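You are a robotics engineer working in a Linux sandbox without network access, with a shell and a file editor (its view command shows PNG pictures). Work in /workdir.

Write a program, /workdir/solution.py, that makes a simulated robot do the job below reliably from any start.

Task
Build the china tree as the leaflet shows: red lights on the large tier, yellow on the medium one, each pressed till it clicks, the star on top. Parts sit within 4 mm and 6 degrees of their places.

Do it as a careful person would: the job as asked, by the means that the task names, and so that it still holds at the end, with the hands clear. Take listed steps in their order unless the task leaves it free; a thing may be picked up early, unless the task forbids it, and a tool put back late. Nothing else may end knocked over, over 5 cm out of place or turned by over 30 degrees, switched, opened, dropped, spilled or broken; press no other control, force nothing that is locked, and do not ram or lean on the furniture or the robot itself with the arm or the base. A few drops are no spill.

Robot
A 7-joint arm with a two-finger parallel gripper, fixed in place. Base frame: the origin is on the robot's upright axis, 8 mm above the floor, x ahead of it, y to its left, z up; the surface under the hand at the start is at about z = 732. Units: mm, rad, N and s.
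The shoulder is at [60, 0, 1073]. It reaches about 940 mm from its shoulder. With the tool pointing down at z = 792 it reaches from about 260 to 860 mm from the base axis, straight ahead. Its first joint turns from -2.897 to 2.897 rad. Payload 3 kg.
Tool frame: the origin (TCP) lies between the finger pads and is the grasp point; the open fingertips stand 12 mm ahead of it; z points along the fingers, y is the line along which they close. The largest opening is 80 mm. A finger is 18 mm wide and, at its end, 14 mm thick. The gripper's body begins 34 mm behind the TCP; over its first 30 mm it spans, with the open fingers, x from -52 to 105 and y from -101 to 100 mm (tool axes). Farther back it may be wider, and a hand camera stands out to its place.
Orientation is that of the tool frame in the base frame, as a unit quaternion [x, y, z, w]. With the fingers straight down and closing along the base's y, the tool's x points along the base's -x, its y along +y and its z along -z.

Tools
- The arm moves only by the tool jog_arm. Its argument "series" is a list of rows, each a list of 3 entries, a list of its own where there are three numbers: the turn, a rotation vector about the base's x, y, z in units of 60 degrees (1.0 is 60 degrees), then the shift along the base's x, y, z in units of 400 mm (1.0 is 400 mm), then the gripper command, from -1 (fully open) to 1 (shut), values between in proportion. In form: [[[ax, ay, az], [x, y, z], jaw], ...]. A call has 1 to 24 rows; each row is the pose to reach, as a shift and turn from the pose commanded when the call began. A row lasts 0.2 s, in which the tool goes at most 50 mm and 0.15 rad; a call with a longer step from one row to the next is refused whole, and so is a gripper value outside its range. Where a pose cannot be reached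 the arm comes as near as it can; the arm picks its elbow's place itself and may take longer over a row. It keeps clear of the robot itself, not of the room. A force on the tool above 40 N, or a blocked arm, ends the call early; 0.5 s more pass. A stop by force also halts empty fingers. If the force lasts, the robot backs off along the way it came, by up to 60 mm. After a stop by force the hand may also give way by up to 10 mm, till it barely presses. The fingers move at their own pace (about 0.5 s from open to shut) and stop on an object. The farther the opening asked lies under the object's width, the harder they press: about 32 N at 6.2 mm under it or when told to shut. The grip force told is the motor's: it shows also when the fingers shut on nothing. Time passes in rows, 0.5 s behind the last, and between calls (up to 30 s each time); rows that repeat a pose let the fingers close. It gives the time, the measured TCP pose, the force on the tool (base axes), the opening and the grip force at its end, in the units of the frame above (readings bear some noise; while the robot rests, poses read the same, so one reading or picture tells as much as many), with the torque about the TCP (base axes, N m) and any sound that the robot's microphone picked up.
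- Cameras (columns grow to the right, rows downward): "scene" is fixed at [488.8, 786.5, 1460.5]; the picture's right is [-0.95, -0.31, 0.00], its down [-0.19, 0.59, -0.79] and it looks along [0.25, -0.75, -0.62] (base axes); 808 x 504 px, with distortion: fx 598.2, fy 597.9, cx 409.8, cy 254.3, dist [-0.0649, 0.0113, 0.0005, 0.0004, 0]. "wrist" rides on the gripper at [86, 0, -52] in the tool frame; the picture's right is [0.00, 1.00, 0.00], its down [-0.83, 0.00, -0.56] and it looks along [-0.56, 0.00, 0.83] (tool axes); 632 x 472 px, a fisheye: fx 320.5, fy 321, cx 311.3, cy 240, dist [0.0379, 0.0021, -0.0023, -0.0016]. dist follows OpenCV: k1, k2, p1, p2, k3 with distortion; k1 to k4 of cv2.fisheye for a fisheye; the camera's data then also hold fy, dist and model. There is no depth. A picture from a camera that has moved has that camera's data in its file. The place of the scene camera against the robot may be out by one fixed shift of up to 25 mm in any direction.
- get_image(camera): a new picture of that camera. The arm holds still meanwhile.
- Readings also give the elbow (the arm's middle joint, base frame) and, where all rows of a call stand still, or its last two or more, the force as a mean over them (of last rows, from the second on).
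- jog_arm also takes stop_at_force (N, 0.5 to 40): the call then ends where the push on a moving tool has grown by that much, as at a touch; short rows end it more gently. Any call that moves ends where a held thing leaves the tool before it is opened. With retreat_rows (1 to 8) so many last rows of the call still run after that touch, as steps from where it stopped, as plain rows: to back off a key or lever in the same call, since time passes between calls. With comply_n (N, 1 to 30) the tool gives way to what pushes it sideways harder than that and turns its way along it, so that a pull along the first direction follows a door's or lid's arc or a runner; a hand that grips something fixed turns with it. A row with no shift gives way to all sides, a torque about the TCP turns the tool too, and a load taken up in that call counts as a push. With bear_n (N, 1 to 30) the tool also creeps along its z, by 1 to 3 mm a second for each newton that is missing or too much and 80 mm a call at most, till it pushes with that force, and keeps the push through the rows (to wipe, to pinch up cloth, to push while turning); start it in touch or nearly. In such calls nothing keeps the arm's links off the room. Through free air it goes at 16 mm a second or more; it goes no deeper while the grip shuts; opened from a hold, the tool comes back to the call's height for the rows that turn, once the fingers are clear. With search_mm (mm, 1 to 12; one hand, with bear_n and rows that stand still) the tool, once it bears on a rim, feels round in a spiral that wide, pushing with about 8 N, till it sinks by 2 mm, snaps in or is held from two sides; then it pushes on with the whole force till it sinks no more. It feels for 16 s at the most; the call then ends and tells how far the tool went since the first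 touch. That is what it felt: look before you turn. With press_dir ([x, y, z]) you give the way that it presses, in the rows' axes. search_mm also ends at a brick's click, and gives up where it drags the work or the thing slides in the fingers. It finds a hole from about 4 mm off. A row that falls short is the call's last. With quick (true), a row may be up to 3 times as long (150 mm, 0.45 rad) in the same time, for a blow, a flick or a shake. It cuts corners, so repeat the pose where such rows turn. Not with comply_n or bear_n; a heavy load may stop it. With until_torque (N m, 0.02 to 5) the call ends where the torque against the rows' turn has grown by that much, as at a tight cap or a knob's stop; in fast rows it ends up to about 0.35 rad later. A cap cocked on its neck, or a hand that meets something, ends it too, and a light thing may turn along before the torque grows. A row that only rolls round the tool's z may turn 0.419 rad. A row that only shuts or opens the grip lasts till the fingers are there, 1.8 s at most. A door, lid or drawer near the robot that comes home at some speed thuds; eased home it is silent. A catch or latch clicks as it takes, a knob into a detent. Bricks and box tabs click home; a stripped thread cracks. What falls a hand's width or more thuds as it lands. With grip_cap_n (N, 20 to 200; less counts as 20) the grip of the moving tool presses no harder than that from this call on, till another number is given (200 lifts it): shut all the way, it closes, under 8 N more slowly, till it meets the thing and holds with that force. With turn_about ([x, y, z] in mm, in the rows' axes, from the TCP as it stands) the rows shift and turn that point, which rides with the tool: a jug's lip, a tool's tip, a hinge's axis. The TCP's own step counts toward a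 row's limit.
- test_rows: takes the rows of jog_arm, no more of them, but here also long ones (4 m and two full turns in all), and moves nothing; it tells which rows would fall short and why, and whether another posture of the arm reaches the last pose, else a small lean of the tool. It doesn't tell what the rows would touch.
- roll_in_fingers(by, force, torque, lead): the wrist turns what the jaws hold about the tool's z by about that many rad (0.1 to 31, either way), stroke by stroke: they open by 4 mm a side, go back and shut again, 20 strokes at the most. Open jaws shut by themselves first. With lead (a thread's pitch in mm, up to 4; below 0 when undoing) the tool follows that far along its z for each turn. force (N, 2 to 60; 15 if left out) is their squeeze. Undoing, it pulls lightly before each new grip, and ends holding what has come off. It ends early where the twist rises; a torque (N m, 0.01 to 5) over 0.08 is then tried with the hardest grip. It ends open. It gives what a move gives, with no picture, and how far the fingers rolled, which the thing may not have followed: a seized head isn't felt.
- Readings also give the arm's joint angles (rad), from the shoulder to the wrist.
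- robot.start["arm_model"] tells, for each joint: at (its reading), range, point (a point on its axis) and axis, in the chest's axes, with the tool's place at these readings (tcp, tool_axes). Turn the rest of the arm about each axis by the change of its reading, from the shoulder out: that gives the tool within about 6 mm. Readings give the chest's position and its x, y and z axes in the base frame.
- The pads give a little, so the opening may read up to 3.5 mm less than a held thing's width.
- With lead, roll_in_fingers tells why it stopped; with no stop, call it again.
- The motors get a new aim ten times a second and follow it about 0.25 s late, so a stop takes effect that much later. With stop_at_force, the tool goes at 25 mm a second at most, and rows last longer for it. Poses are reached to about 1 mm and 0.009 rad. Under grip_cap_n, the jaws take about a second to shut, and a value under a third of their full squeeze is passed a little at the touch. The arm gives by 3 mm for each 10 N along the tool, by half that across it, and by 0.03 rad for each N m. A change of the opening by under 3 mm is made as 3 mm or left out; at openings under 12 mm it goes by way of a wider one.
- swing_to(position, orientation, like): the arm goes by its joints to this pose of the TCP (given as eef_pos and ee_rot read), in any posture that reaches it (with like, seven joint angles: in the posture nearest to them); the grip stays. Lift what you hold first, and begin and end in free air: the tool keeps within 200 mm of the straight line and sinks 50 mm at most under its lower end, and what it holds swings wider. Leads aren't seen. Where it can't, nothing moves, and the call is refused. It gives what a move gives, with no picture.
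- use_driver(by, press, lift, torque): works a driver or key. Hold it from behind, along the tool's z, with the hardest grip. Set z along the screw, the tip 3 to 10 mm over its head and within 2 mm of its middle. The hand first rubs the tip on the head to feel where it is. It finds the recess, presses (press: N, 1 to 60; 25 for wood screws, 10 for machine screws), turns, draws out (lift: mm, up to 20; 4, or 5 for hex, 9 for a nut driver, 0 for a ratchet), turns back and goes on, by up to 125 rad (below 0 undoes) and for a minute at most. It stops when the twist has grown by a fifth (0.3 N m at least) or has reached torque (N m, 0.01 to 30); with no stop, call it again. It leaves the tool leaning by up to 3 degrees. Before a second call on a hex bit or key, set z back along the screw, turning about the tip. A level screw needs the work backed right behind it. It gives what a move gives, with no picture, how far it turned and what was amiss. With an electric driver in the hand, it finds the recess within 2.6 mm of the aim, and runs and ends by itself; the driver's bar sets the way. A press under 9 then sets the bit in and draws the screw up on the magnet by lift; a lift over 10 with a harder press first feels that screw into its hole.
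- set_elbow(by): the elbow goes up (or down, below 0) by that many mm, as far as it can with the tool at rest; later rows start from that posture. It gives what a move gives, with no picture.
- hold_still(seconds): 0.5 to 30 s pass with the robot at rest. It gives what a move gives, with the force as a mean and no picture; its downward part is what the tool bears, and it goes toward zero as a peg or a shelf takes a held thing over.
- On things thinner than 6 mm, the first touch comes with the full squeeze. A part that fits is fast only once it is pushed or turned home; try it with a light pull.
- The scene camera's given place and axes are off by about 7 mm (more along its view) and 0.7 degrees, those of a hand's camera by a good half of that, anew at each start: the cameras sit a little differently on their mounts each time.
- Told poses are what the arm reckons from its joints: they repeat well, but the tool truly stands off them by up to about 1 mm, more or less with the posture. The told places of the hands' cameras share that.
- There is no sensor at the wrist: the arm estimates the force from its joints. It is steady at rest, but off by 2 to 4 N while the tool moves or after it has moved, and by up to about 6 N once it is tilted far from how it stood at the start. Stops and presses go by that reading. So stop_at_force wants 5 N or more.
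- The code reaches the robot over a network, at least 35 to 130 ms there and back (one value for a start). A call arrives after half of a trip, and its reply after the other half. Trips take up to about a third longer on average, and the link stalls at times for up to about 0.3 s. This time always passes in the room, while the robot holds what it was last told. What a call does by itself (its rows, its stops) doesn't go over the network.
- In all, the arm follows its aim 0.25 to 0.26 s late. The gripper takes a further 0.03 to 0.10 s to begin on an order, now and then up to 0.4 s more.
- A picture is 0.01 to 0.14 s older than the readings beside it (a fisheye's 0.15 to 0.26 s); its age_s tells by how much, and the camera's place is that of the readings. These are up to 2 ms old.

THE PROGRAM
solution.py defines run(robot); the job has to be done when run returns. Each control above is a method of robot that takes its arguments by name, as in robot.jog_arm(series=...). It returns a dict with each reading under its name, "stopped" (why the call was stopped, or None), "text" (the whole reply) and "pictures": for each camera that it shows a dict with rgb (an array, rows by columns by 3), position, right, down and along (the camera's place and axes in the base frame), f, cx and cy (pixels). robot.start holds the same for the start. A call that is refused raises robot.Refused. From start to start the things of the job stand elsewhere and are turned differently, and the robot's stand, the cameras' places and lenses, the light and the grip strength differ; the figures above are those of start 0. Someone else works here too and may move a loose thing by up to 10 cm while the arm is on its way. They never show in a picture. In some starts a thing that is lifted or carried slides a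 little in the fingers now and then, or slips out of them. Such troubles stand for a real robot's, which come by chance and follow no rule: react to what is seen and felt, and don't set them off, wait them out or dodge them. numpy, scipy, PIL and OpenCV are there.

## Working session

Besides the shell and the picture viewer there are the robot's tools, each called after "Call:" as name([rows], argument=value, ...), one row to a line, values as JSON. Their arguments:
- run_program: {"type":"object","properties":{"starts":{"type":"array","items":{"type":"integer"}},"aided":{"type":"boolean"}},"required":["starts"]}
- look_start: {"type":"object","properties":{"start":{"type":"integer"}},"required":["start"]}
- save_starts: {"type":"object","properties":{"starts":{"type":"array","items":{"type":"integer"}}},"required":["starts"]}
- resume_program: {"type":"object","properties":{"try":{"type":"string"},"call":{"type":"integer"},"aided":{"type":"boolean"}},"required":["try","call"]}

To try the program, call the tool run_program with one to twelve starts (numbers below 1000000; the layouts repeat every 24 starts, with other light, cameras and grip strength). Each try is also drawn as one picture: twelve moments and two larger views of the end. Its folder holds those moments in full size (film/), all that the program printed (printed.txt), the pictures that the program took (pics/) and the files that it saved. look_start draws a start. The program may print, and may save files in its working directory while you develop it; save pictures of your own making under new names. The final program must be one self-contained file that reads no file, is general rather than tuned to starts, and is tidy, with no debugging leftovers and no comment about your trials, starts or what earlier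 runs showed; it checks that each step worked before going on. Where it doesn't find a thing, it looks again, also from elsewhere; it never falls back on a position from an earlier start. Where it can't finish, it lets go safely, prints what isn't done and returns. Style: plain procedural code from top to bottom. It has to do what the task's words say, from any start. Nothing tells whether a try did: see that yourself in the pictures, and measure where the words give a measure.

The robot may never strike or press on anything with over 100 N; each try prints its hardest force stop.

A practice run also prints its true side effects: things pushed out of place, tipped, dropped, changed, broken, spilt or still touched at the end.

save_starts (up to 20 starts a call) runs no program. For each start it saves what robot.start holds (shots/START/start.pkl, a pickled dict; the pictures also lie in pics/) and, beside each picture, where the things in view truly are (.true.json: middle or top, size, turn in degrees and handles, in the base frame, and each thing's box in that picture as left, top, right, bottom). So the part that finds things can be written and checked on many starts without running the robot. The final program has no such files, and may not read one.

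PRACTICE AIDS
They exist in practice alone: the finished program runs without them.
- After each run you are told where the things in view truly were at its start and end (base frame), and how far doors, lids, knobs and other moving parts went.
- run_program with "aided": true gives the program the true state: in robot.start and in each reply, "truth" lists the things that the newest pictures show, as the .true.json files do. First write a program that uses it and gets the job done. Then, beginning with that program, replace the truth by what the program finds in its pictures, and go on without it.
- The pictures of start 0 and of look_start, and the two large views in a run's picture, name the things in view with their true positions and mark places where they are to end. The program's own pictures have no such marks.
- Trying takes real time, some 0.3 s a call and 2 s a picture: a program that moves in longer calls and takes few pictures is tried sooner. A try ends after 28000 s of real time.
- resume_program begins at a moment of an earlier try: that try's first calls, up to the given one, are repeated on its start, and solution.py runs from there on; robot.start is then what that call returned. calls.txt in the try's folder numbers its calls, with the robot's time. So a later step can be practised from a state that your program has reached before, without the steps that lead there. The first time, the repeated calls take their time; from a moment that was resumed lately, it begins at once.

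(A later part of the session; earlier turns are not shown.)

Call:
run_program(starts=[43,44,47,49,50,51,52,53,54,55,56,57], aided=true)

```text
start 43: the program ran to its end; ended at 881 s after 590 calls; force stops 0; side effects: none; picture: runs/049_start43/film.png
truly, at the start (base frame, mm): china tree plinth middle [724.0, 182.0, 778.0], turned -99.0 degrees; large tree tier middle [642.0, 442.0, 773.0], turned 28.0 degrees; medium tree tier middle [818.0, -18.0, 771.0], turned 68.0 degrees; small tree tier middle [817.0, -255.0, 776.0], turned -128.0 degrees; tree star middle [570.0, -183.0, 775.0], turned -86.0 degrees; red tree light middle [468.0, 287.0, 741.0], turned -102.0 degrees; red tree light middle [657.0, 19.0, 741.0], turned 28.0 degrees; red tree light middle [422.0, 121.0, 741.0], turned 78.0 degrees; red tree light middle [613.0, -245.0, 741.0], turned 136.0 degrees; yellow tree light middle [615.0, 74.0, 741.0], turned 93.0 degrees; yellow tree light middle [500.0, 84.0, 741.0], turned -17.0 degrees; yellow tree light middle [603.0, 166.0, 741.0], turned 45.0 degrees; yellow tree light middle [481.0, -143.0, 741.0], turned -39.0 degrees; drilled teak block middle [565.0, -101.0, 744.0], turned -86.0 degrees
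truly, at the end (base frame, mm): large tree tier middle [724.0, 182.0, 807.0], turned 15.0 degrees; medium tree tier middle [725.0, 182.0, 863.0], turned 105.0 degrees; small tree tier middle [726.0, 182.0, 922.0], turned -75.0 degrees; tree star middle [727.0, 182.0, 985.0], turned -75.0 degrees; red tree light middle [680.0, 105.0, 802.0], turned -91.0 degrees; red tree light middle [769.0, 259.0, 802.0], turned 90.0 degrees; red tree light middle [647.0, 226.0, 802.0], turned 119.0 degrees; red tree light middle [802.0, 137.0, 802.0], turned -14.0 degrees; yellow tree light middle [709.0, 242.0, 860.0], turned 112.0 degrees; yellow tree light middle [665.0, 166.0, 860.0], turned -150.0 degrees; yellow tree light middle [786.0, 198.0, 860.0], turned -30.0 degrees; yellow tree light middle [742.0, 122.0, 860.0], turned -119.0 degrees; china tree leaflet middle [930.0, 419.0, 867.0], turned -85.0 degrees
The tree is built.

start 44: the program ran to its end; ended at 925 s after 634 calls; force stops 0; side effects: none; picture: runs/049_start44/film.png
truly, at the start (base frame, mm): china tree plinth middle [598.0, 168.0, 779.0], turned 94.0 degrees; large tree tier middle [654.0, 418.0, 775.0], turned -22.0 degrees; medium tree tier middle [748.0, -39.0, 773.0], turned -86.0 degrees; small tree tier middle [734.0, -307.0, 778.0], turned 108.0 degrees; tree star middle [609.0, -166.0, 776.0], turned -89.0 degrees; red tree light middle [810.0, 147.0, 742.0], turned -116.0 degrees; red tree light middle [508.0, 56.0, 742.0], turned -85.0 degrees; red tree light middle [491.0, 200.0, 742.0], turned 111.0 degrees; red tree light middle [520.0, -57.0, 742.0], turned -122.0 degrees; yellow tree light middle [511.0, -140.0, 742.0], turned 48.0 degrees; yellow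 tree light middle [738.0, 202.0, 742.0], turned 133.0 degrees; yellow tree light middle [692.0, -159.0, 742.0], turned 55.0 degrees; yellow tree light middle [760.0, 126.0, 742.0], turned -159.0 degrees
truly, at the end (base frame, mm): china tree plinth middle [598.0, 168.0, 779.0], turned 94.0 degrees; large tree tier middle [598.0, 168.0, 809.0], turned -72.0 degrees; medium tree tier middle [421.0, 365.0, 773.0], turned -47.0 degrees; small tree tier middle [734.0, -307.0, 778.0], turned 108.0 degrees; tree star middle [635.0, -166.0, 776.0], turned -89.0 degrees; red tree light middle [638.0, 248.0, 803.0], turned 52.0 degrees; red tree light middle [518.0, 208.0, 803.0], turned -132.0 degrees; red tree light middle [557.0, 89.0, 803.0], turned -136.0 degrees; red tree light middle [677.0, 128.0, 803.0], turned -43.0 degrees; yellow tree light middle [463.0, 319.0, 773.0], turned -56.0 degrees; yellow tree light middle [379.0, 411.0, 774.0], turned 51.0 degrees; yellow tree light middle [692.0, -159.0, 742.0], turned 55.0 degrees; yellow tree light middle [375.0, 322.0, 774.0], turned -4.0 degrees
the large tier with the red lights: the red part slipped out of the fingers
the large tier with the red lights: the red part slipped out of the fingers
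the large tier with the red lights: the yellow part slipped out of the fingers
the medium tier with the yellow lights: no room or reach to take a yellow light
the medium tier with the yellow lights: no room or reach to take a yellow light
the medium tier with the yellow lights: no room or reach to take a yellow light
the medium tier with the yellow lights: no room or reach to take a yellow light
the medium tier with the yellow lights: no room or reach to take a yellow light
Not done: the medium tier with the yellow lights, the small tier, the star

start 47: the program ran to its end; ended at 982 s after 688 calls; force stops 0; side effects: none; picture: runs/049_start47/film.png
truly, at the start (base frame, mm): china tree plinth middle [534.0, 602.0, 781.0], turned 127.0 degrees; large tree tier middle [176.0, 688.0, 776.0], turned -22.0 degrees; medium tree tier middle [728.0, 484.0, 774.0], turned 114.0 degrees; small tree tier middle [706.0, 119.0, 779.0], turned 163.0 degrees; tree star middle [600.0, 240.0, 778.0], turned -50.0 degrees; red tree light middle [462.0, 127.0, 744.0], turned -45.0 degrees; red tree light middle [600.0, 413.0, 744.0], turned 120.0 degrees; red tree light middle [409.0, 267.0, 744.0], turned -106.0 degrees; red tree light middle [304.0, 415.0, 744.0], turned -36.0 degrees; yellow tree light middle [364.0, 398.0, 744.0], turned 31.0 degrees; yellow tree light middle [424.0, 521.0, 744.0], turned 57.0 degrees; yellow tree light middle [686.0, 316.0, 744.0], turned 161.0 degrees; yellow tree light middle [358.0, 491.0, 744.0], turned -73.0 degrees; drilled teak block middle [547.0, 302.0, 747.0], turned -50.0 degrees
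truly, at the end (base frame, mm): large tree tier middle [508.0, 568.0, 810.0], turned -38.0 degrees; medium tree tier middle [507.0, 568.0, 866.0], turned 142.0 degrees; small tree tier middle [508.0, 568.0, 925.0], turned -173.0 degrees; tree star middle [508.0, 568.0, 988.0], turned -38.0 degrees; red tree light middle [518.0, 480.0, 805.0], turned -52.0 degrees; red tree light middle [596.0, 579.0, 804.0], turned -6.0 degrees; red tree light middle [420.0, 558.0, 804.0], turned 157.0 degrees; red tree light middle [498.0, 657.0, 804.0], turned 60.0 degrees; yellow tree light middle [469.0, 519.0, 863.0], turned -46.0 degrees; yellow tree light middle [459.0, 607.0, 862.0], turned 74.0 degrees; yellow tree light middle [556.0, 530.0, 862.0], turned 8.0 degrees; yellow tree light middle [546.0, 617.0, 862.0], turned 96.0 degrees
the large tier with the red lights: the large tier cannot be finished
The tree is built.

start 49: the program ran to its end; ended at 155 s after 109 calls; force stops 0; side effects: none; picture: runs/049_start49/film.png
truly, at the start (base frame, mm): china tree plinth middle [331.0, 741.0, 787.0], turned -33.0 degrees; large tree tier middle [106.0, 904.0, 782.0], turned -88.0 degrees; medium tree tier middle [518.0, 652.0, 780.0], turned -36.0 degrees; small tree tier middle [619.0, 394.0, 785.0], turned 84.0 degrees; tree star middle [456.0, 431.0, 784.0], turned -44.0 degrees; red tree light middle [174.0, 562.0, 750.0], turned -167.0 degrees; red tree light middle [262.0, 552.0, 750.0], turned 135.0 degrees; red tree light middle [280.0, 405.0, 750.0], turned 78.0 degrees; red tree light middle [328.0, 441.0, 750.0], turned 48.0 degrees; yellow tree light middle [209.0, 450.0, 750.0], turned -24.0 degrees; yellow tree light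 middle [185.0, 712.0, 750.0], turned 61.0 degrees; yellow tree light middle [592.0, 558.0, 750.0], turned -126.0 degrees; yellow tree light middle [458.0, 352.0, 750.0], turned 42.0 degrees; drilled teak block middle [397.0, 489.0, 753.0], turned -44.0 degrees
truly, at the end (base frame, mm): china tree plinth middle [331.0, 741.0, 787.0], turned -33.0 degrees; large tree tier middle [106.0, 904.0, 782.0], turned -88.0 degrees; medium tree tier middle [518.0, 652.0, 780.0], turned -36.0 degrees; small tree tier middle [619.0, 394.0, 785.0], turned 84.0 degrees; tree star middle [456.0, 431.0, 784.0], turned -44.0 degrees; red tree light middle [174.0, 562.0, 750.0], turned -167.0 degrees; red tree light middle [262.0, 552.0, 750.0], turned 135.0 degrees; red tree light middle [280.0, 405.0, 750.0], turned 78.0 degrees; red tree light middle [328.0, 441.0, 750.0], turned 48.0 degrees; yellow tree light middle [209.0, 450.0, 750.0], turned -24.0 degrees; yellow tree light middle [185.0, 712.0, 750.0], turned 61.0 degrees; yellow tree light middle [592.0, 558.0, 750.0], turned -126.0 degrees; yellow tree light middle [458.0, 352.0, 750.0], turned 42.0 degrees
the large tier with the red lights: no room or reach to move the large part
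the large tier with the red lights: no room or reach to move the large part
the large tier with the red lights: no room or reach to move the large part
the large tier with the red lights: no room or reach to move the large part
the large tier with the red lights: no room or reach to move the large part
Not done: the large tier with the red lights, the medium tier with the yellow lights, the small tier, the star

start 50: the program ran to its end; ended at 886 s after 624 calls; force stops 0; side effects: none; picture: runs/049_start50/film.png
truly, at the start (base frame, mm): china tree plinth middle [244.0, 488.0, 781.0], turned 122.0 degrees; large tree tier middle [150.0, 767.0, 777.0], turned -132.0 degrees; medium tree tier middle [625.0, 656.0, 775.0], turned 137.0 degrees; small tree tier middle [762.0, 350.0, 780.0], turned -72.0 degrees; tree star middle [557.0, 295.0, 778.0], turned -48.0 degrees; red tree light middle [263.0, 284.0, 744.0], turned -73.0 degrees; red tree light middle [313.0, 314.0, 744.0], turned 28.0 degrees; red tree light middle [605.0, 506.0, 744.0], turned 117.0 degrees; red tree light middle [402.0, 538.0, 744.0], turned -47.0 degrees; yellow tree light middle [457.0, 551.0, 744.0], turned 55.0 degrees; yellow tree light middle [614.0, 374.0, 744.0], turned -31.0 degrees; yellow tree light middle [397.0, 328.0, 744.0], turned 89.0 degrees; yellow tree light middle [467.0, 279.0, 744.0], turned -66.0 degrees
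truly, at the end (base frame, mm): china tree plinth middle [244.0, 488.0, 781.0], turned 122.0 degrees; large tree tier middle [244.0, 487.0, 811.0], turned -110.0 degrees; medium tree tier middle [244.0, 488.0, 867.0], turned -20.0 degrees; small tree tier middle [245.0, 487.0, 926.0], turned -21.0 degrees; tree star middle [245.0, 487.0, 988.0], turned -20.0 degrees; red tree light middle [163.0, 450.0, 805.0], turned 174.0 degrees; red tree light middle [207.0, 568.0, 805.0], turned 51.0 degrees; red tree light middle [325.0, 524.0, 805.0], turned -19.0 degrees; red tree light middle [281.0, 406.0, 805.0], turned 10.0 degrees; yellow tree light middle [186.0, 510.0, 863.0], turned 85.0 degrees; yellow tree light middle [266.0, 546.0, 863.0], turned 87.0 degrees; yellow tree light middle [222.0, 430.0, 863.0], turned -35.0 degrees; yellow tree light middle [302.0, 466.0, 863.0], turned -26.0 degrees; drilled teak block middle [503.0, 357.0, 748.0], turned -48.0 degrees
The tree is built.

start 51: the program ran to its end; ended at 883 s after 616 calls; force stops 1, the hardest at 40 N; side effects: none; picture: runs/049_start51/film.png
truly, at the start (base frame, mm): china tree plinth middle [291.0, 582.0, 785.0], turned 155.0 degrees; large tree tier middle [117.0, 803.0, 780.0], turned -54.0 degrees; medium tree tier middle [545.0, 549.0, 778.0], turned -35.0 degrees; small tree tier middle [619.0, 408.0, 783.0], turned -40.0 degrees; tree star middle [520.0, 348.0, 781.0], turned -40.0 degrees; red tree light middle [371.0, 686.0, 747.0], turned 154.0 degrees; red tree light middle [731.0, 378.0, 747.0], turned -117.0 degrees; red tree light middle [345.0, 272.0, 747.0], turned 84.0 degrees; red tree light middle [728.0, 460.0, 747.0], turned -119.0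 degrees; yellow tree light middle [382.0, 338.0, 747.0], turned 48.0 degrees; yellow tree light middle [460.0, 728.0, 747.0], turned -66.0 degrees; yellow tree light middle [405.0, 757.0, 747.0], turned -156.0 degrees; yellow tree light middle [706.0, 326.0, 747.0], turned 60.0 degrees
truly, at the end (base frame, mm): china tree plinth middle [291.0, 582.0, 785.0], turned 155.0 degrees; large tree tier middle [291.0, 582.0, 814.0], turned -22.0 degrees; medium tree tier middle [292.0, 582.0, 870.0], turned -21.0 degrees; small tree tier middle [293.0, 582.0, 929.0], turned -22.0 degrees; tree star middle [293.0, 582.0, 991.0], turned -21.0 degrees; red tree light middle [373.0, 617.0, 808.0], turned 69.0 degrees; red tree light middle [326.0, 500.0, 808.0], turned -69.0 degrees; red tree light middle [210.0, 547.0, 808.0], turned 173.0 degrees; red tree light middle [256.0, 664.0, 808.0], turned 37.0 degrees; yellow tree light middle [315.0, 640.0, 866.0], turned 115.0 degrees; yellow tree light middle [269.0, 525.0, 866.0], turned -4.0 degrees; yellow tree light middle [234.0, 605.0, 866.0], turned 165.0 degrees; yellow tree light middle [350.0, 560.0, 866.0], turned -42.0 degrees
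The tree is built.

start 52: the program ran to its end; ended at 869 s after 613 calls; force stops 1, the hardest at 40 N; side effects: none; picture: runs/049_start52/film.png
truly, at the start (base frame, mm): china tree plinth middle [705.0, 135.0, 790.0], turned 174.0 degrees; large tree tier middle [680.0, 462.0, 785.0], turned 50.0 degrees; medium tree tier middle [707.0, -98.0, 783.0], turned 84.0 degrees; small tree tier middle [713.0, -255.0, 788.0], turned -95.0 degrees; tree star middle [554.0, -169.0, 786.0], turned -94.0 degrees; red tree light middle [419.0, -137.0, 752.0], turned 170.0 degrees; red tree light middle [541.0, 180.0, 752.0], turned -87.0 degrees; red tree light middle [573.0, -272.0, 752.0], turned 85.0 degrees; red tree light middle [626.0, -277.0, 752.0], turned -60.0 degrees; yellow tree light middle [799.0, 18.0, 752.0], turned 41.0 degrees; yellow tree light middle [485.0, -266.0, 752.0], turned -123.0 degrees; yellow tree light middle [368.0, 20.0, 752.0], turned 0.0 degrees; yellow tree light middle [574.0, 147.0, 752.0], turned -83.0 degrees; drilled teak block middle [560.0, -87.0, 756.0], turned -94.0 degrees
truly, at the end (base frame, mm): china tree plinth middle [705.0, 135.0, 790.0], turned 174.0 degrees; large tree tier middle [705.0, 135.0, 819.0], turned 101.0 degrees; medium tree tier middle [705.0, 135.0, 875.0], turned 101.0 degrees; small tree tier middle [706.0, 135.0, 934.0], turned -79.0 degrees; tree star middle [706.0, 135.0, 996.0], turned -79.0 degrees; red tree light middle [631.0, 185.0, 813.0], turned 161.0 degrees; red tree light middle [779.0, 85.0, 813.0], turned -77.0 degrees; red tree light middle [755.0, 209.0, 813.0], turned -11.0 degrees; red tree light middle [655.0, 62.0, 813.0], turned -109.0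 degrees; yellow tree light middle [644.0, 124.0, 871.0], turned -124.0 degrees; yellow tree light middle [717.0, 74.0, 871.0], turned -124.0 degrees; yellow tree light middle [693.0, 196.0, 871.0], turned 63.0 degrees; yellow tree light middle [766.0, 147.0, 871.0], turned -34.0 degrees; china tree leaflet middle [980.0, 297.0, 879.0], turned -97.0 degrees
The tree is built.

start 53: the program ran to its end; ended at 856 s after 584 calls; force stops 0; side effects: none; picture: runs/049_start53/film.png
truly, at the start (base frame, mm): china tree plinth middle [460.0, 523.0, 786.0], turned -52.0 degrees; large tree tier middle [213.0, 644.0, 782.0], turned -121.0 degrees; medium tree tier middle [655.0, 419.0, 780.0], turned -48.0 degrees; small tree tier middle [786.0, 325.0, 785.0], turned 33.0 degrees; tree star middle [572.0, 238.0, 783.0], turned -52.0 degrees; red tree light middle [404.0, 384.0, 749.0], turned 2.0 degrees; red tree light middle [593.0, 321.0, 749.0], turned -61.0 degrees; red tree light middle [620.0, 198.0, 749.0], turned 20.0 degrees; red tree light middle [303.0, 362.0, 749.0], turned -42.0 degrees; yellow tree light middle [617.0, 640.0, 749.0], turned -131.0 degrees; yellow tree light middle [407.0, 666.0, 749.0], turned 117.0 degrees; yellow tree light middle [280.0, 430.0, 749.0], turned -101.0 degrees; yellow tree light middle [356.0, 438.0, 749.0], turned 26.0 degrees; drilled teak block middle [521.0, 303.0, 753.0], turned -52.0 degrees
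truly, at the end (base frame, mm): china tree plinth middle [460.0, 523.0, 786.0], turned -52.0 degrees; large tree tier middle [460.0, 524.0, 816.0], turned -128.0 degrees; medium tree tier middle [460.0, 524.0, 872.0], turned -38.0 degrees; small tree tier middle [461.0, 524.0, 931.0], turned 52.0 degrees; tree star middle [462.0, 524.0, 993.0], turned -38.0 degrees; red tree light middle [449.0, 612.0, 810.0], turned 113.0 degrees; red tree light middle [472.0, 436.0, 810.0], turned -10.0 degrees; red tree light middle [549.0, 536.0, 810.0], turned 8.0 degrees; red tree light middle [372.0, 512.0, 810.0], turned 157.0 degrees; yellow tree light middle [411.0, 562.0, 868.0], turned 68.0 degrees; yellow tree light middle [422.0, 474.0, 868.0], turned -53.0 degrees; yellow tree light middle [510.0, 486.0, 868.0], turned 1.0 degrees; yellow tree light middle [498.0, 573.0, 868.0], turned 7.0 degrees
The tree is built.

start 54: the program ran to its end; ended at 859 s after 596 calls; force stops 0; side effects: none; picture: runs/049_start54/film.png
truly, at the start (base frame, mm): china tree plinth middle [697.0, 268.0, 785.0], turned -85.0 degrees; large tree tier middle [634.0, 538.0, 780.0], turned 114.0 degrees; medium tree tier middle [788.0, 3.0, 778.0], turned 179.0 degrees; small tree tier middle [576.0, -219.0, 783.0], turned -11.0 degrees; tree star middle [566.0, -66.0, 782.0], turned -90.0 degrees; red tree light middle [521.0, 155.0, 747.0], turned 16.0 degrees; red tree light middle [554.0, 265.0, 747.0], turned 114.0 degrees; red tree light middle [551.0, 219.0, 747.0], turned 172.0 degrees; red tree light middle [702.0, -150.0, 747.0], turned 37.0 degrees; yellow tree light middle [396.0, 96.0, 747.0], turned -27.0 degrees; yellow tree light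 middle [748.0, -126.0, 747.0], turned -79.0 degrees; yellow tree light middle [792.0, 128.0, 747.0], turned -42.0 degrees; yellow tree light middle [711.0, -177.0, 747.0], turned -82.0 degrees; drilled teak block middle [567.0, 16.0, 751.0], turned -90.0 degrees
truly, at the end (base frame, mm): china tree plinth middle [697.0, 268.0, 785.0], turned -85.0 degrees; large tree tier middle [698.0, 269.0, 814.0], turned 113.0 degrees; medium tree tier middle [698.0, 269.0, 870.0], turned -157.0 degrees; small tree tier middle [698.0, 268.0, 929.0], turned 23.0 degrees; tree star middle [699.0, 267.0, 992.0], turned -67.0 degrees; red tree light middle [732.0, 351.0, 809.0], turned -3.0 degrees; red tree light middle [664.0, 186.0, 808.0], turned -82.0 degrees; red tree light middle [615.0, 303.0, 809.0], turned 125.0 degrees; red tree light middle [780.0, 235.0, 808.0], turned 117.0 degrees; yellow tree light middle [673.0, 326.0, 866.0], turned 101.0 degrees; yellow tree light middle [722.0, 211.0, 867.0], turned -80.0 degrees; yellow tree light middle [640.0, 245.0, 866.0], turned -143.0 degrees; yellow tree light middle [755.0, 293.0, 867.0], turned 38.0 degrees; china tree leaflet middle [928.0, 444.0, 874.0], turned -100.0 degrees
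the large tier with the red lights: the red part slipped out of the fingers
The tree is built.

start 55: the program ran to its end; ended at 835 s after 559 calls; force stops 1, the hardest at 40 N; side effects: none; picture: runs/049_start55/film.png
truly, at the start (base frame, mm): china tree plinth middle [607.0, 207.0, 789.0], turned -85.0 degrees; large tree tier middle [614.0, 443.0, 784.0], turned -79.0 degrees; medium tree tier middle [838.0, 125.0, 782.0], turned -114.0 degrees; small tree tier middle [799.0, -102.0, 787.0], turned 130.0 degrees; tree star middle [579.0, -96.0, 786.0], turned -86.0 degrees; red tree light middle [423.0, 35.0, 751.0], turned 76.0 degrees; red tree light middle [407.0, -38.0, 751.0], turned 11.0 degrees; red tree light middle [707.0, -205.0, 751.0], turned -57.0 degrees; red tree light middle [433.0, -96.0, 751.0], turned 101.0 degrees; yellow tree light middle [488.0, -50.0, 751.0], turned 39.0 degrees; yellow tree light middle [499.0, 164.0, 751.0], turned 108.0 degrees; yellow tree light middle [489.0, 15.0, 751.0], turned 69.0 degrees; yellow tree light middle [703.0, 55.0, 751.0], turned -73.0 degrees; drilled teak block middle [573.0, -14.0, 755.0], turned -86.0 degrees
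truly, at the end (base frame, mm): china tree plinth middle [607.0, 207.0, 789.0], turned -85.0 degrees; large tree tier middle [606.0, 207.0, 818.0], turned -70.0 degrees; medium tree tier middle [606.0, 208.0, 874.0], turned -160.0 degrees; small tree tier middle [606.0, 208.0, 933.0], turned 155.0 degrees; tree star middle [606.0, 208.0, 996.0], turned -69.0 degrees; red tree light middle [643.0, 288.0, 812.0], turned 89.0 degrees; red tree light middle [569.0, 126.0, 812.0], turned -86.0 degrees; red tree light middle [687.0, 170.0, 812.0], turned -52.0 degrees; red tree light middle [525.0, 244.0, 812.0], turned 125.0 degrees; yellow tree light middle [627.0, 150.0, 870.0], turned -83.0 degrees; yellow tree light middle [548.0, 187.0, 870.0], turned -174.0 degrees; yellow tree light middle [664.0, 230.0, 870.0], turned -23.0 degrees; yellow tree light middle [584.0, 267.0, 870.0], turned 75.0 degrees
The tree is built.

start 56: the program ran to its end; ended at 842 s after 568 calls; force stops 0; side effects: none; picture: runs/049_start56/film.png
truly, at the start (base frame, mm): china tree plinth middle [482.0, 673.0, 790.0], turned 37.0 degrees; large tree tier middle [179.0, 794.0, 786.0], turned 143.0 degrees; medium tree tier middle [625.0, 558.0, 784.0], turned -38.0 degrees; small tree tier middle [777.0, 473.0, 789.0], turned 129.0 degrees; tree star middle [615.0, 374.0, 787.0], turned -38.0 degrees; red tree light middle [330.0, 632.0, 753.0], turned 106.0 degrees; red tree light middle [300.0, 471.0, 753.0], turned 174.0 degrees; red tree light middle [237.0, 557.0, 753.0], turned 25.0 degrees; red tree light middle [353.0, 548.0, 753.0], turned 144.0 degrees; yellow tree light middle [385.0, 491.0, 753.0], turned 19.0 degrees; yellow tree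 light middle [425.0, 242.0, 753.0], turned -61.0 degrees; yellow tree light middle [529.0, 317.0, 753.0], turned 137.0 degrees; yellow tree light middle [354.0, 400.0, 753.0], turned -100.0 degrees
truly, at the end (base frame, mm): china tree plinth middle [460.0, 638.0, 790.0], turned 37.0 degrees; large tree tier middle [460.0, 638.0, 820.0], turned -122.0 degrees; medium tree tier middle [460.0, 639.0, 876.0], turned -32.0 degrees; small tree tier middle [461.0, 639.0, 935.0], turned 150.0 degrees; tree star middle [462.0, 638.0, 997.0], turned -32.0 degrees; red tree light middle [440.0, 725.0, 814.0], turned 163.0 degrees; red tree light middle [373.0, 618.0, 814.0], turned 147.0 degrees; red tree light middle [480.0, 552.0, 814.0], turned -116.0 degrees; red tree light middle [547.0, 658.0, 814.0], turned 41.0 degrees; yellow tree light middle [513.0, 606.0, 872.0], turned 28.0 degrees; yellow tree light middle [408.0, 672.0, 872.0], turned 116.0 degrees; yellow tree light middle [493.0, 692.0, 872.0], turned 13.0 degrees; yellow tree light middle [427.0, 586.0, 872.0], turned -49.0 degrees
The tree is built.

start 57: the program ran to its end; ended at 869 s after 590 calls; force stops 1, the hardest at 40 N; side effects: none; picture: runs/049_start57/film.png
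truly, at the start (base frame, mm): china tree plinth middle [415.0, 604.0, 777.0], turned -48.0 degrees; large tree tier middle [200.0, 764.0, 772.0], turned -43.0 degrees; medium tree tier middle [633.0, 448.0, 770.0], turned -45.0 degrees; small tree tier middle [388.0, 248.0, 775.0], turned -76.0 degrees; tree star middle [564.0, 256.0, 774.0], turned -50.0 degrees; red tree light middle [748.0, 269.0, 739.0], turned 92.0 degrees; red tree light middle [618.0, 271.0, 739.0], turned 47.0 degrees; red tree light middle [687.0, 321.0, 739.0], turned 137.0 degrees; red tree light middle [369.0, 469.0, 739.0], turned 89.0 degrees; yellow tree light middle [515.0, 144.0, 739.0], turned 52.0 degrees; yellow tree light middle [581.0, 622.0, 739.0], turned 165.0 degrees; yellow tree light middle [661.0, 202.0, 739.0], turned -112.0 degrees; yellow tree light middle [409.0, 414.0, 739.0], turned 61.0 degrees
truly, at the end (base frame, mm): large tree tier middle [415.0, 604.0, 806.0], turned -30.0 degrees; medium tree tier middle [415.0, 604.0, 862.0], turned -30.0 degrees; small tree tier middle [416.0, 604.0, 921.0], turned -76.0 degrees; tree star middle [416.0, 604.0, 984.0], turned -30.0 degrees; red tree light middle [438.0, 517.0, 800.0], turned -1.0 degrees; red tree light middle [329.0, 581.0, 800.0], turned -121.0 degrees; red tree light middle [501.0, 626.0, 800.0], turned 61.0 degrees; red tree light middle [393.0, 690.0, 800.0], turned 37.0 degrees; yellow tree light middle [447.0, 658.0, 858.0], turned 106.0 degrees; yellow tree light middle [384.0, 550.0, 859.0], turned -110.0 degrees; yellow tree light middle [362.0, 636.0, 858.0], turned 118.0 degrees; yellow tree light middle [469.0, 573.0, 858.0], turned -66.0 degrees; china tree leaflet middle [559.0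, 904.0, 866.0], turned -49.0 degrees
The tree is built.
```

```bash
cd /workdir && wc -l src/*.py && ./chk 049 2>&1 | head -80
```

```text
  154 src/a_head.py
  344 src/b_vision.py
  189 src/c_hand.py
  219 src/d_move.py
  272 src/e_survey.py
  625 src/f_job.py
 1803 total
== 049_start43 snaps 8 presses 8 seats 3
 277 ~~ moved jog_arm large [725.0, 182.0, 807.0] [-1. -3. 5.] 0.0 5 tcp [692.6, 122.7, 835.6] 38.8
 277 ~~ moved jog_arm red tr [770.0, 259.0, 801.0] [-1. -3. 13.] 0.0 5 tcp [692.6, 122.7, 835.6] 38.8
 277 ~~ moved jog_arm red tr [648.0, 226.0, 801.0] [-1. -3. 6.] 0.0 5 tcp [692.6, 122.7, 835.6] 38.8
 278 ~~ moved jog_arm large [724.0, 179.0, 812.0] [ 1. 3. -5.] 0.0 0 tcp [694.2, 127.8, 838.2] 39.5
 278 ~~ moved jog_arm red tr [769.0, 256.0, 814.0] [ 1. 3. -13.] 0.0 0 tcp [694.2, 127.8, 838.2] 39.5
 278 ~~ moved jog_arm red tr [647.0, 223.0, 807.0] [ 1. 3. -6.] 0.0 0 tcp [694.2, 127.8, 838.2] 39.5
== 049_start44 snaps 4 presses 4 seats 1
 128 ~~ in hand jog_arm red tr [-75.4 -3.4 91.4] -53.0 96 0.0
 129 ~~ moved hold_still red tr [553.0, -13.0, 742.0] [-1. -1. 0.] 19.0 90 tcp [520.0, -55.4, 855.5] 0.0
 129 !! travel  Trouble('the red part slipped out of the fingers')
 202 ~~ moved jog_arm tree s [609.0, -166.0, 776.0] [26. 0. 0.] 0.0 0 tcp [633.1, -81.9, 768.1] 29.9
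 202 ~~ moved jog_arm drille [607.0, -84.0, 746.0] [27. 0. 0.] 0.0 0 tcp [633.1, -81.9, 768.1] 29.9
 216 ~~ in hand jog_arm red tr [42.3 2.6 43.6] -51.0 86 0.0
== 049_start47 snaps 8 presses 8 seats 8
== 049_start49 snaps 0 presses 0 seats 0
 36 !! bring_to_hand large@[106.5 909.9 743.7]/45.0/0.0 NoRoom('no room or reach to move the large part')
 54 !! bring_to_hand large@[106.5 909.9 743.7]/45.0/0.0 NoRoom('no room or reach to move the large part')
 72 !! bring_to_hand large@[106.5 909.9 743.7]/45.0/0.0 NoRoom('no room or reach to move the large part')
 90 !! bring_to_hand large@[106.5 909.9 743.7]/45.0/0.0 NoRoom('no room or reach to move the large part')
 108 !! bring_to_hand large@[106.5 909.9 743.7]/45.0/0.0 NoRoom('no room or reach to move the large part')
== 049_start50 snaps 8 presses 8 seats 3
== 049_start51 snaps 8 presses 8 seats 3
 93 ~~ moved jog_arm yellow [706.0, 326.0, 747.0] [ 40. -55. 0.] 181.0 90 tcp [668.7, 277.8, 801.1] 80.0
== 049_start52 snaps 8 presses 8 seats 3
 69 ~~ in hand jog_arm large [ 0.7 -0.1 2.3] 90.0 0 53.6
== 049_start53 snaps 8 presses 8 seats 3
== 049_start54 snaps 8 presses 8 seats 3
 156 !! travel  Trouble('the red part slipped out of the fingers')
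 271 ~~ moved jog_arm red tr [733.0, 352.0, 808.0] [-2. -1. 1.] -1.0 2 tcp [720.9, 325.8, 845.8] 39.3
 344 ~~ in hand swing_to yellow [-2. 0.2 3. ] 121.0 5 10.2
== 049_start55 snaps 8 presses 8 seats 3
== 049_start56 snaps 8 presses 8 seats 4
 157 ~~ in hand swing_to red tr [-0.6 -2. 0.4] -19.0 1 11.1
 527 ~~ moved hold_still small [736.0, 524.0, 789.0] [-18. 22. 0.] 1.0 0 tcp [778.4, 471.5, 899.6] 79.7
== 049_start57 snaps 8 presses 8 seats 3
```

```bash
cd /workdir && cat src/a_head.py src/c_hand.py
```

```text
"""Build the china tree in the order of its leaflet.

The hand camera finds and measures every part. A lying light is taken with the
hand leaning over it, turned upright and started in its socket while the tier
still stands firm on the table. Once the tier is stacked, one fingertip presses
each light till it clicks, while the other keeps the tier from tipping.
Units are mm, rad and N, in the base frame.
"""
from contextlib import suppress

import cv2
import numpy as np
from scipy import ndimage
from scipy.optimize import least_squares
from scipy.spatial.transform import Rotation

DEG = np.pi / 180
UP = np.array([0.0, 0.0, 1.0])

# The parts. A tier's origin is the middle of its foot; it has eight lobes, and its
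# sockets lie on its x and y axes. A light's or the star's origin is its shoulder.
RIM_RADIUS = {"large": 92.2, "medium": 63.8, "small": 38.9}
RIM_HEIGHT = 9.5
SOCKET_RADIUS = {"large": 89.3, "medium": 62.4}
SOCKET_HEIGHT = 24.0
SEAT_HEIGHT = {"large": 34.0, "medium": 58.0, "small": 54.0, "star": 84.0}
NECK = {"plinth": (20, 74), "large": (53, 73), "medium": (39, 69), "small": (20, 81)}  # width, height
PROFILE = {  # height over radius
    "plinth": ([0, 10, 11, 27, 28, 55, 74], [87, 84, 45, 45, 34, 28, 12]),
    "large": ([0, 26.5, 27, 34, 80, 97, 105], [78, 78, 58, 57, 24, 24, 8]),
    "medium": ([0, 19.5, 20, 26, 53, 70, 75], [74, 74, 54, 53, 24, 24, 8]),
    "small": ([0, 10, 11, 41, 49], [84, 84, 66, 10, 8]),
}
LIGHTS = ("red", "yellow")
COLOUR = {"large": "red", "medium": "yellow"}
LIGHT_RADIUS = 6.2
LIGHT_SHAPE = np.array([[-10, 2.4], [-9, 3], [-6, 3], [-3, 3], [-0.1, 3], [0, 6.1], [3, 6.2], [7, 6.2], [11, 6.2],
                        [14.5, 5.9], [18, 4.9], [20, 4.1], [22, 3.2], [24, 2.2], [26.3, 1], [27, 0.1]])
LYING = np.array([[0.0, 0, 1], [1, 0, 0], [0, 1, 0]])
STAR_RADIUS = 26.0
MIDDLE = 28.0  # the star's middle, and about that of a tier
STEM = {"red": 10.0, "yellow": 10.0, "star": 13.0}
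BLOCK_SIZE = np.array([220.0, 75.0, 20.0])
BLOCK_HOLES = np.array([[x, y, 20.0] for y in (-20, 20) for x in (-83.6, -45.5, -7.5, 30.6)])
STAR_HOLE = np.array([82.0, 0.0, 20.0])
RESTS_ON = {"large": "plinth", "medium": "large", "small": "medium", "star": "small"}
TABLE_ABOUT = 738.0

# The hand, and how it holds things.
CAMERA = np.array([86.0, 0.0, -52.0])
FINGERTIP = 12.3
TILTS = np.array([0, -45, -35, -25, -12, 12, 24]) * DEG
PICK_LEAN = 50 * DEG
UPRIGHT_TILT = np.pi / 2 - PICK_LEAN
START_DEPTH = 4.8
STAR_GRIP = 31.0
LEDGE = {"large": (33.0, 58.0), "medium": (-24.0, 54.0)}  # where a fingertip holds a tier down: toward the socket, up
STRADDLE = {"large": (29.8, 39.0), "medium": (41.6, 80.0)}  # the tool's distance from there, and its opening

arm = {}     # the robot, its kinematics, the commanded pose and the last reading
eye = {}     # the table's colour and the camera mount's error
world = {}   # the table's height, the parts and the map of everything else


class Trouble(Exception):
    """A step did not work out."""


class NoRoom(Trouble):
    """The hand cannot get at something."""


# ---------------------------------------------------------------- geometry

def unit(v):
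    v = np.asarray(v, float)
    return v / (np.linalg.norm(v, axis=-1, keepdims=True) + 1e-12)


def turn(vector):
    return Rotation.from_rotvec(vector).as_matrix()


def turn_z(angle):
    return turn(np.multiply.outer(angle, UP))


def level(angle):
    """The level unit vector(s) at this heading."""
    return np.stack([np.cos(angle), np.sin(angle), np.zeros_like(angle, float)], -1)


def heading(v):
    return np.arctan2(v[..., 1], v[..., 0])


def apart(a, b):
    """Distance seen from above."""
    return np.linalg.norm((a - b)[..., :2], axis=-1)


def wrap(angle, period=2 * np.pi):
    return (angle + period / 2) % period - period / 2


def circle(count):
    return np.arange(count) * 2 * np.pi / count


def combinations(*values):
    return [v.ravel() for v in np.meshgrid(*values, indexing="ij")]


def tool_axes(azimuth, tilt):
    """Tool orientation(s) with the camera looking toward azimuth. With a positive tilt the
    fingers point that way too; with a negative one the hand leans that way."""
    return turn_z(azimuth) @ turn(np.multiply.outer(np.pi - np.asarray(tilt), [0, 1.0, 0]))


def new_part(kind, position, axes, state="loose"):
    return {"kind": kind, "pos": np.array(position, float), "axes": axes, "state": state}


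def on_part(part, points):
    return np.asarray(points) @ part["axes"].T + part["pos"]


def yaw_of(part):
    return heading(part["axes"][:, 0])


def lean_of(part):
    return np.arccos(np.clip(part["axes"][2, 2], -1, 1))


def rim(kind, count, outward=0.0):
    angle = circle(count)
    radius = RIM_RADIUS[kind] * (1 + 0.05 * np.cos(8 * angle)) + outward
    return level(angle) * radius[:, None] + RIM_HEIGHT * UP


def star_turns():
    """The turns that take the star's top point to each of its five points."""
    return turn(np.outer(circle(5), [0, 1, 0]))


def middle_of(part):
    return on_part(part, (8.5 if part["kind"] in LIGHTS else MIDDLE) * UP)


def sockets(kind):
    return level(circle(4)) * SOCKET_RADIUS[kind] + SOCKET_HEIGHT * UP


# ---------------------------------------------------------------- keeping clear of things

def box_points(xs, ys, zs):
    return np.stack(combinations(xs, ys, zs), -1).astype(float)


def finger_pieces(opening):
    """Points on the two pads and the two knuckles, in the tool frame."""
    pad = box_points([-9, 0, 9], [0, 7, 14], [FINGERTIP, 2, -8])
    knuckle = np.concatenate([box_points([-10, 10], [y - 10, y], [z])
                              for y, z in ((15, -8), (20, -17), (26, -26), (26, -35))])
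    return [(piece + [0, opening / 2, 0]) * [1, side, 1] for piece in (pad, knuckle) for side in (-1, 1)]


def hand_points(opening):
    """Points of the whole hand in the tool frame, and the room that each needs round it."""
    camera = np.array([[x, y, z] for x, z in ((98, -51), (112, -71), (77, -65), (55, -82)) for y in (-14, 0, 14)])
    pieces = [(np.concatenate(finger_pieces(opening)), 1),
              (box_points([-20, 0, 20], np.linspace(-100, 100, 15), [-35]), 4),
              (box_points([0], np.linspace(-80, 80, 9), [-60, -90]), 28),
              (box_points([-53, -33], [-17, 0, 17], [-47, -66, -84]), 4),
              (camera, 4),
              (box_points([0], [0], [-140, -175, -210]), 56),
              (box_points([0], [-65], [-135]), 34)]
    return np.concatenate([p for p, _ in pieces]), np.concatenate([np.full(len(p), room) for p, room in pieces])


def profile_distances(kind):
    radius, height = np.mgrid[:260, :260]
    solid = height <= np.interp(radius, *PROFILE[kind], right=-1)
    return ndimage.distance_transform_edt(~solid) - ndimage.distance_transform_edt(solid)


PROFILE_DISTANCE = {kind: profile_distances(kind) for kind in PROFILE}


def distance_to(part, points):
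    local = (points - part["pos"]) @ part["axes"]
    radius, height = np.hypot(local[..., 0], local[..., 1]), local[..., 2]
    if part["kind"] in PROFILE:
        return PROFILE_DISTANCE[part["kind"]][tuple(np.clip(np.rint([radius, height]), 0, 259).astype(int))]
    if part["kind"] in LIGHTS:
        body = np.hypot(radius, height - np.clip(height, 3, 15)) - LIGHT_RADIUS
        return np.minimum(body, np.hypot(radius, height - np.clip(height, -8, 24)) - 3)
    size = BLOCK_SIZE if part["kind"] == "block" else np.array([56, 20, 56])
    beyond = abs(local - size[2] / 2 * UP) - size / 2
    return np.linalg.norm(np.maximum(beyond, 0), axis=-1) + np.minimum(beyond.max(-1), 0)


def all_parts():
    named = [world[kind] for kind in (*PROFILE, "block", "star") if kind in world]
    return [part for part in named + world["lights"] if part["state"] != "held"]


def lying_parts():
    return [part for part in all_parts() if part["state"] == ("loose" if part["kind"] in LIGHTS else "fallen")]


def map_lookup(values, points):
    cell = np.rint((points - world["map corner"]) / 10).astype(int)[..., :values.ndim]
    return values[tuple(np.moveaxis(np.clip(cell, 0, np.array(values.shape) - 1), -1, 0))]


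def room_to_edge(points):
    """How far these points are inside the bare table top."""
    return map_lookup(world["table map"], points)


def distance_to_all(points, ignore=()):
    distance = map_lookup(world["room map"], points)
    low, high = points.reshape(-1, 3).min(0), points.reshape(-1, 3).max(0)
    for part in all_parts():
        near = np.linalg.norm(part["pos"] - np.clip(part["pos"], low, high)) < (60 if part["kind"] in LIGHTS else 200)
        if near and not any(part is other for other in ignore):
            distance = np.minimum(distance, distance_to(part, points))
    return distance


def in_sight(camera, spot, room=0.5):
    """Whether the line from the camera to a spot passes all but the lying parts with this much room."""
    ray = spot + np.outer(np.arange(8, 200, 3), unit(camera - spot))
    return distance_to_all(ray, lying_parts()).min() > room


def map_room(pictures):
    """Carve the space over the table: a point that is seen against bare table or floor is empty."""
    grid = level_grid(world["centre"], 800, 10)
    known = np.min([distance_to(part, grid * [1, 1, 0] + part["pos"] * UP) for part in all_parts()], 0) < 40
    bare = ndimage.binary_closing(np.fmax.reduce(looks_like(pictures, "wood", grid)) > 0.5, iterations=2) | known
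    labels, _ = ndimage.label(ndimage.binary_opening(bare, iterations=2))
    bare = labels == np.bincount(labels[known]).argmax()
    solid = ~bare & (apart(grid, arm["shoulder"]) > 500)
    layers = []
    for height in range(0, 300, 10):
        points = grid[solid] + height * UP
        wood, warm, red = (looks_like(pictures, colour, points) for colour in ("wood", "teak", "red"))
        empty = ((wood > 0.7) | (warm > 0.9) & (red < 0.6)).any(0)
        solid[solid] = ~empty & ~np.isnan(wood).all(0) if height == 0 else ~empty
        layers.append(ndimage.binary_opening(solid, np.ones((2, 2))))
    voxels = np.pad(np.stack(layers, -1), ((0, 0), (0, 0), (0, 14)))
    world["map corner"] = grid[0, 0]
    world["table map"] = 10 * ndimage.distance_transform_edt(bare)
    world["room map"] = 10 * ndimage.distance_transform_edt(~voxels) - 14


def hand_gap(positions, axes, opening, ignore=()):
    """The free room round the hand at each pose; the table counts only where the body would touch it."""
    local, room = hand_points(opening)
    points = positions[:, None] + local @ axes.transpose(0, 2, 1)
    gap = (distance_to_all(points, ignore) - room).min(1)
    over_table = (points[..., 2] - world["table"] - room)[:, room > 1].min(1)
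    return np.where(over_table < -1, -1, gap)


def arm_gap(joints):
    """The free room round the wrist and the forearm."""
    _, _, pivots, axes = forward(joints)
    elbow, wrist = pivots[:, 3], pivots[:, 5]
    points = np.stack([wrist + 60 * axes[:, 5], wrist - 60 * axes[:, 5]]
                      + [wrist + share * (elbow - wrist) for share in (0, 0.2, 0.4, 0.6)], 1)
    return np.minimum(distance_to_all(points), points[..., 2] - world["table"]).min(1) - 75


# ---------------------------------------------------------------- the arm's postures

def forward(joints):
    """The tool's place and axes, and each joint's pivot and axis, for rows of joint angles."""
    rotation, shift = np.eye(3), np.zeros((len(joints), 3))
    pivots, axes = [], []
    for pivot, axis, angle in zip(arm["pivots"], arm["joint axes"], (joints - arm["model angles"]).T):
        pivots.append(rotation @ pivot + shift)
        rotation = rotation @ turn(np.outer(angle, axis))
        axes.append(rotation @ axis)
        shift = pivots[-1] - rotation @ pivot
    return rotation @ arm["model tcp"] + shift, rotation @ arm["model axes"], np.stack(pivots, 1), np.stack(axes, 1)


def inverse(positions, axes, joints=None):
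    """Joint angles, with the elbow up, for rows of tool poses, and which of the poses are reached."""
    low, high = arm["limits"]
    if joints is None:
        joints = np.tile([0, 0.5, 0, 1.9, 0, 0.7, 0], (len(positions), 1))
        joints[:, 0] = heading(positions - 200 * axes[:, :, 2] - arm["shoulder"])
        yaw = np.arctan2(-axes[:, 1, 0] - axes[:, 0, 1], axes[:, 1, 1] - axes[:, 0, 0])
        middle = (low[6] + high[6]) / 2
        joints[:, 6] = middle + wrap(joints[:, 0] - yaw - middle)
    joints = np.clip(joints, low, high)
    for _ in range(30):
        tcp, tool, pivots, joint_axes = forward(joints)
        error = np.hstack([(positions - tcp) / 400, Rotation.from_matrix(axes @ tool.transpose(0, 2, 1)).as_rotvec()])
        effect = np.concatenate([np.cross(joint_axes, tcp[:, None] - pivots) / 400, joint_axes], 2)
        ease = np.clip(np.minimum(joints - low, high - joints) / 0.15, 0.02, 1) * [1, 1, 0.05, 1, 1, 1, 1]
        eased = effect * ease[..., None]
        step = (eased @ np.linalg.solve(effect.transpose(0, 2, 1) @ eased + 2e-4 * np.eye(6), error[..., None]))[..., 0]
        joints = np.clip(joints + step / np.maximum(1, abs(step).max(1, keepdims=True) / 0.4), low, high)
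    return joints, np.linalg.norm(error, axis=1) < 0.003


def rank(positions, axes, cost, opening, hover, ignore=(), near=None):
    """The poses that the hand can come down to from a height of hover, the best first."""
    positions = np.broadcast_to(positions, (len(axes), 3))
    index = np.flatnonzero(np.linalg.norm(positions - 207 * axes[:, :, 2] - arm["shoulder"], axis=1) < 810)
    if len(index):
        gap = hand_gap(positions[index], axes[index], opening, ignore)
        index, gap = index[gap > 0], gap[gap > 0]
    if not len(index):
        return []
    positions, axes, cost = positions[index], axes[index], np.broadcast_to(cost, len(axes))[index]
    below, reached = inverse(positions, axes)
    above, reached_above = inverse(positions + hover * UP, axes, below)
    good = reached & reached_above & (abs(above - below).max(1) < 0.7) & (arm_gap(below) > 0)
    good &= (hand_gap(positions + hover * UP, axes, 80, ignore) > 0) & (abs(below[:, 0]) < 2.05)
    for refused in arm["refused"]:
        good &= abs(above - refused).max(1) > 0.3
    near = np.array(arm["reading"]["joint angles"]) if near is None else near
    low, high = arm["limits"]
    cost = (cost + 4 * ramp(gap, 10, 0) ** 2 + 3 * abs(below[:, 2]) + 6 * ramp(below[:, 3], 1.2, 0.5)
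            + 3 * ramp(abs(below[:, 0]), 1.5, 2) + 2 * ramp(np.minimum(below - low, high - below)[:, 4:].min(1), 0.3, 0)
            + abs(above - near) @ [0.1, 0.1, 0.1, 0.1, 0.3, 0.3, 0.2])
    return [{"pos": positions[i], "axes": axes[i], "hover": hover, "joints": above[i], "cost": cost[i],
             "index": index[i]} for i in np.argsort(cost) if good[i]]


def best(poses, purpose):
    if not poses:
        raise NoRoom("no room or reach to " + purpose)
    return poses[0]
```

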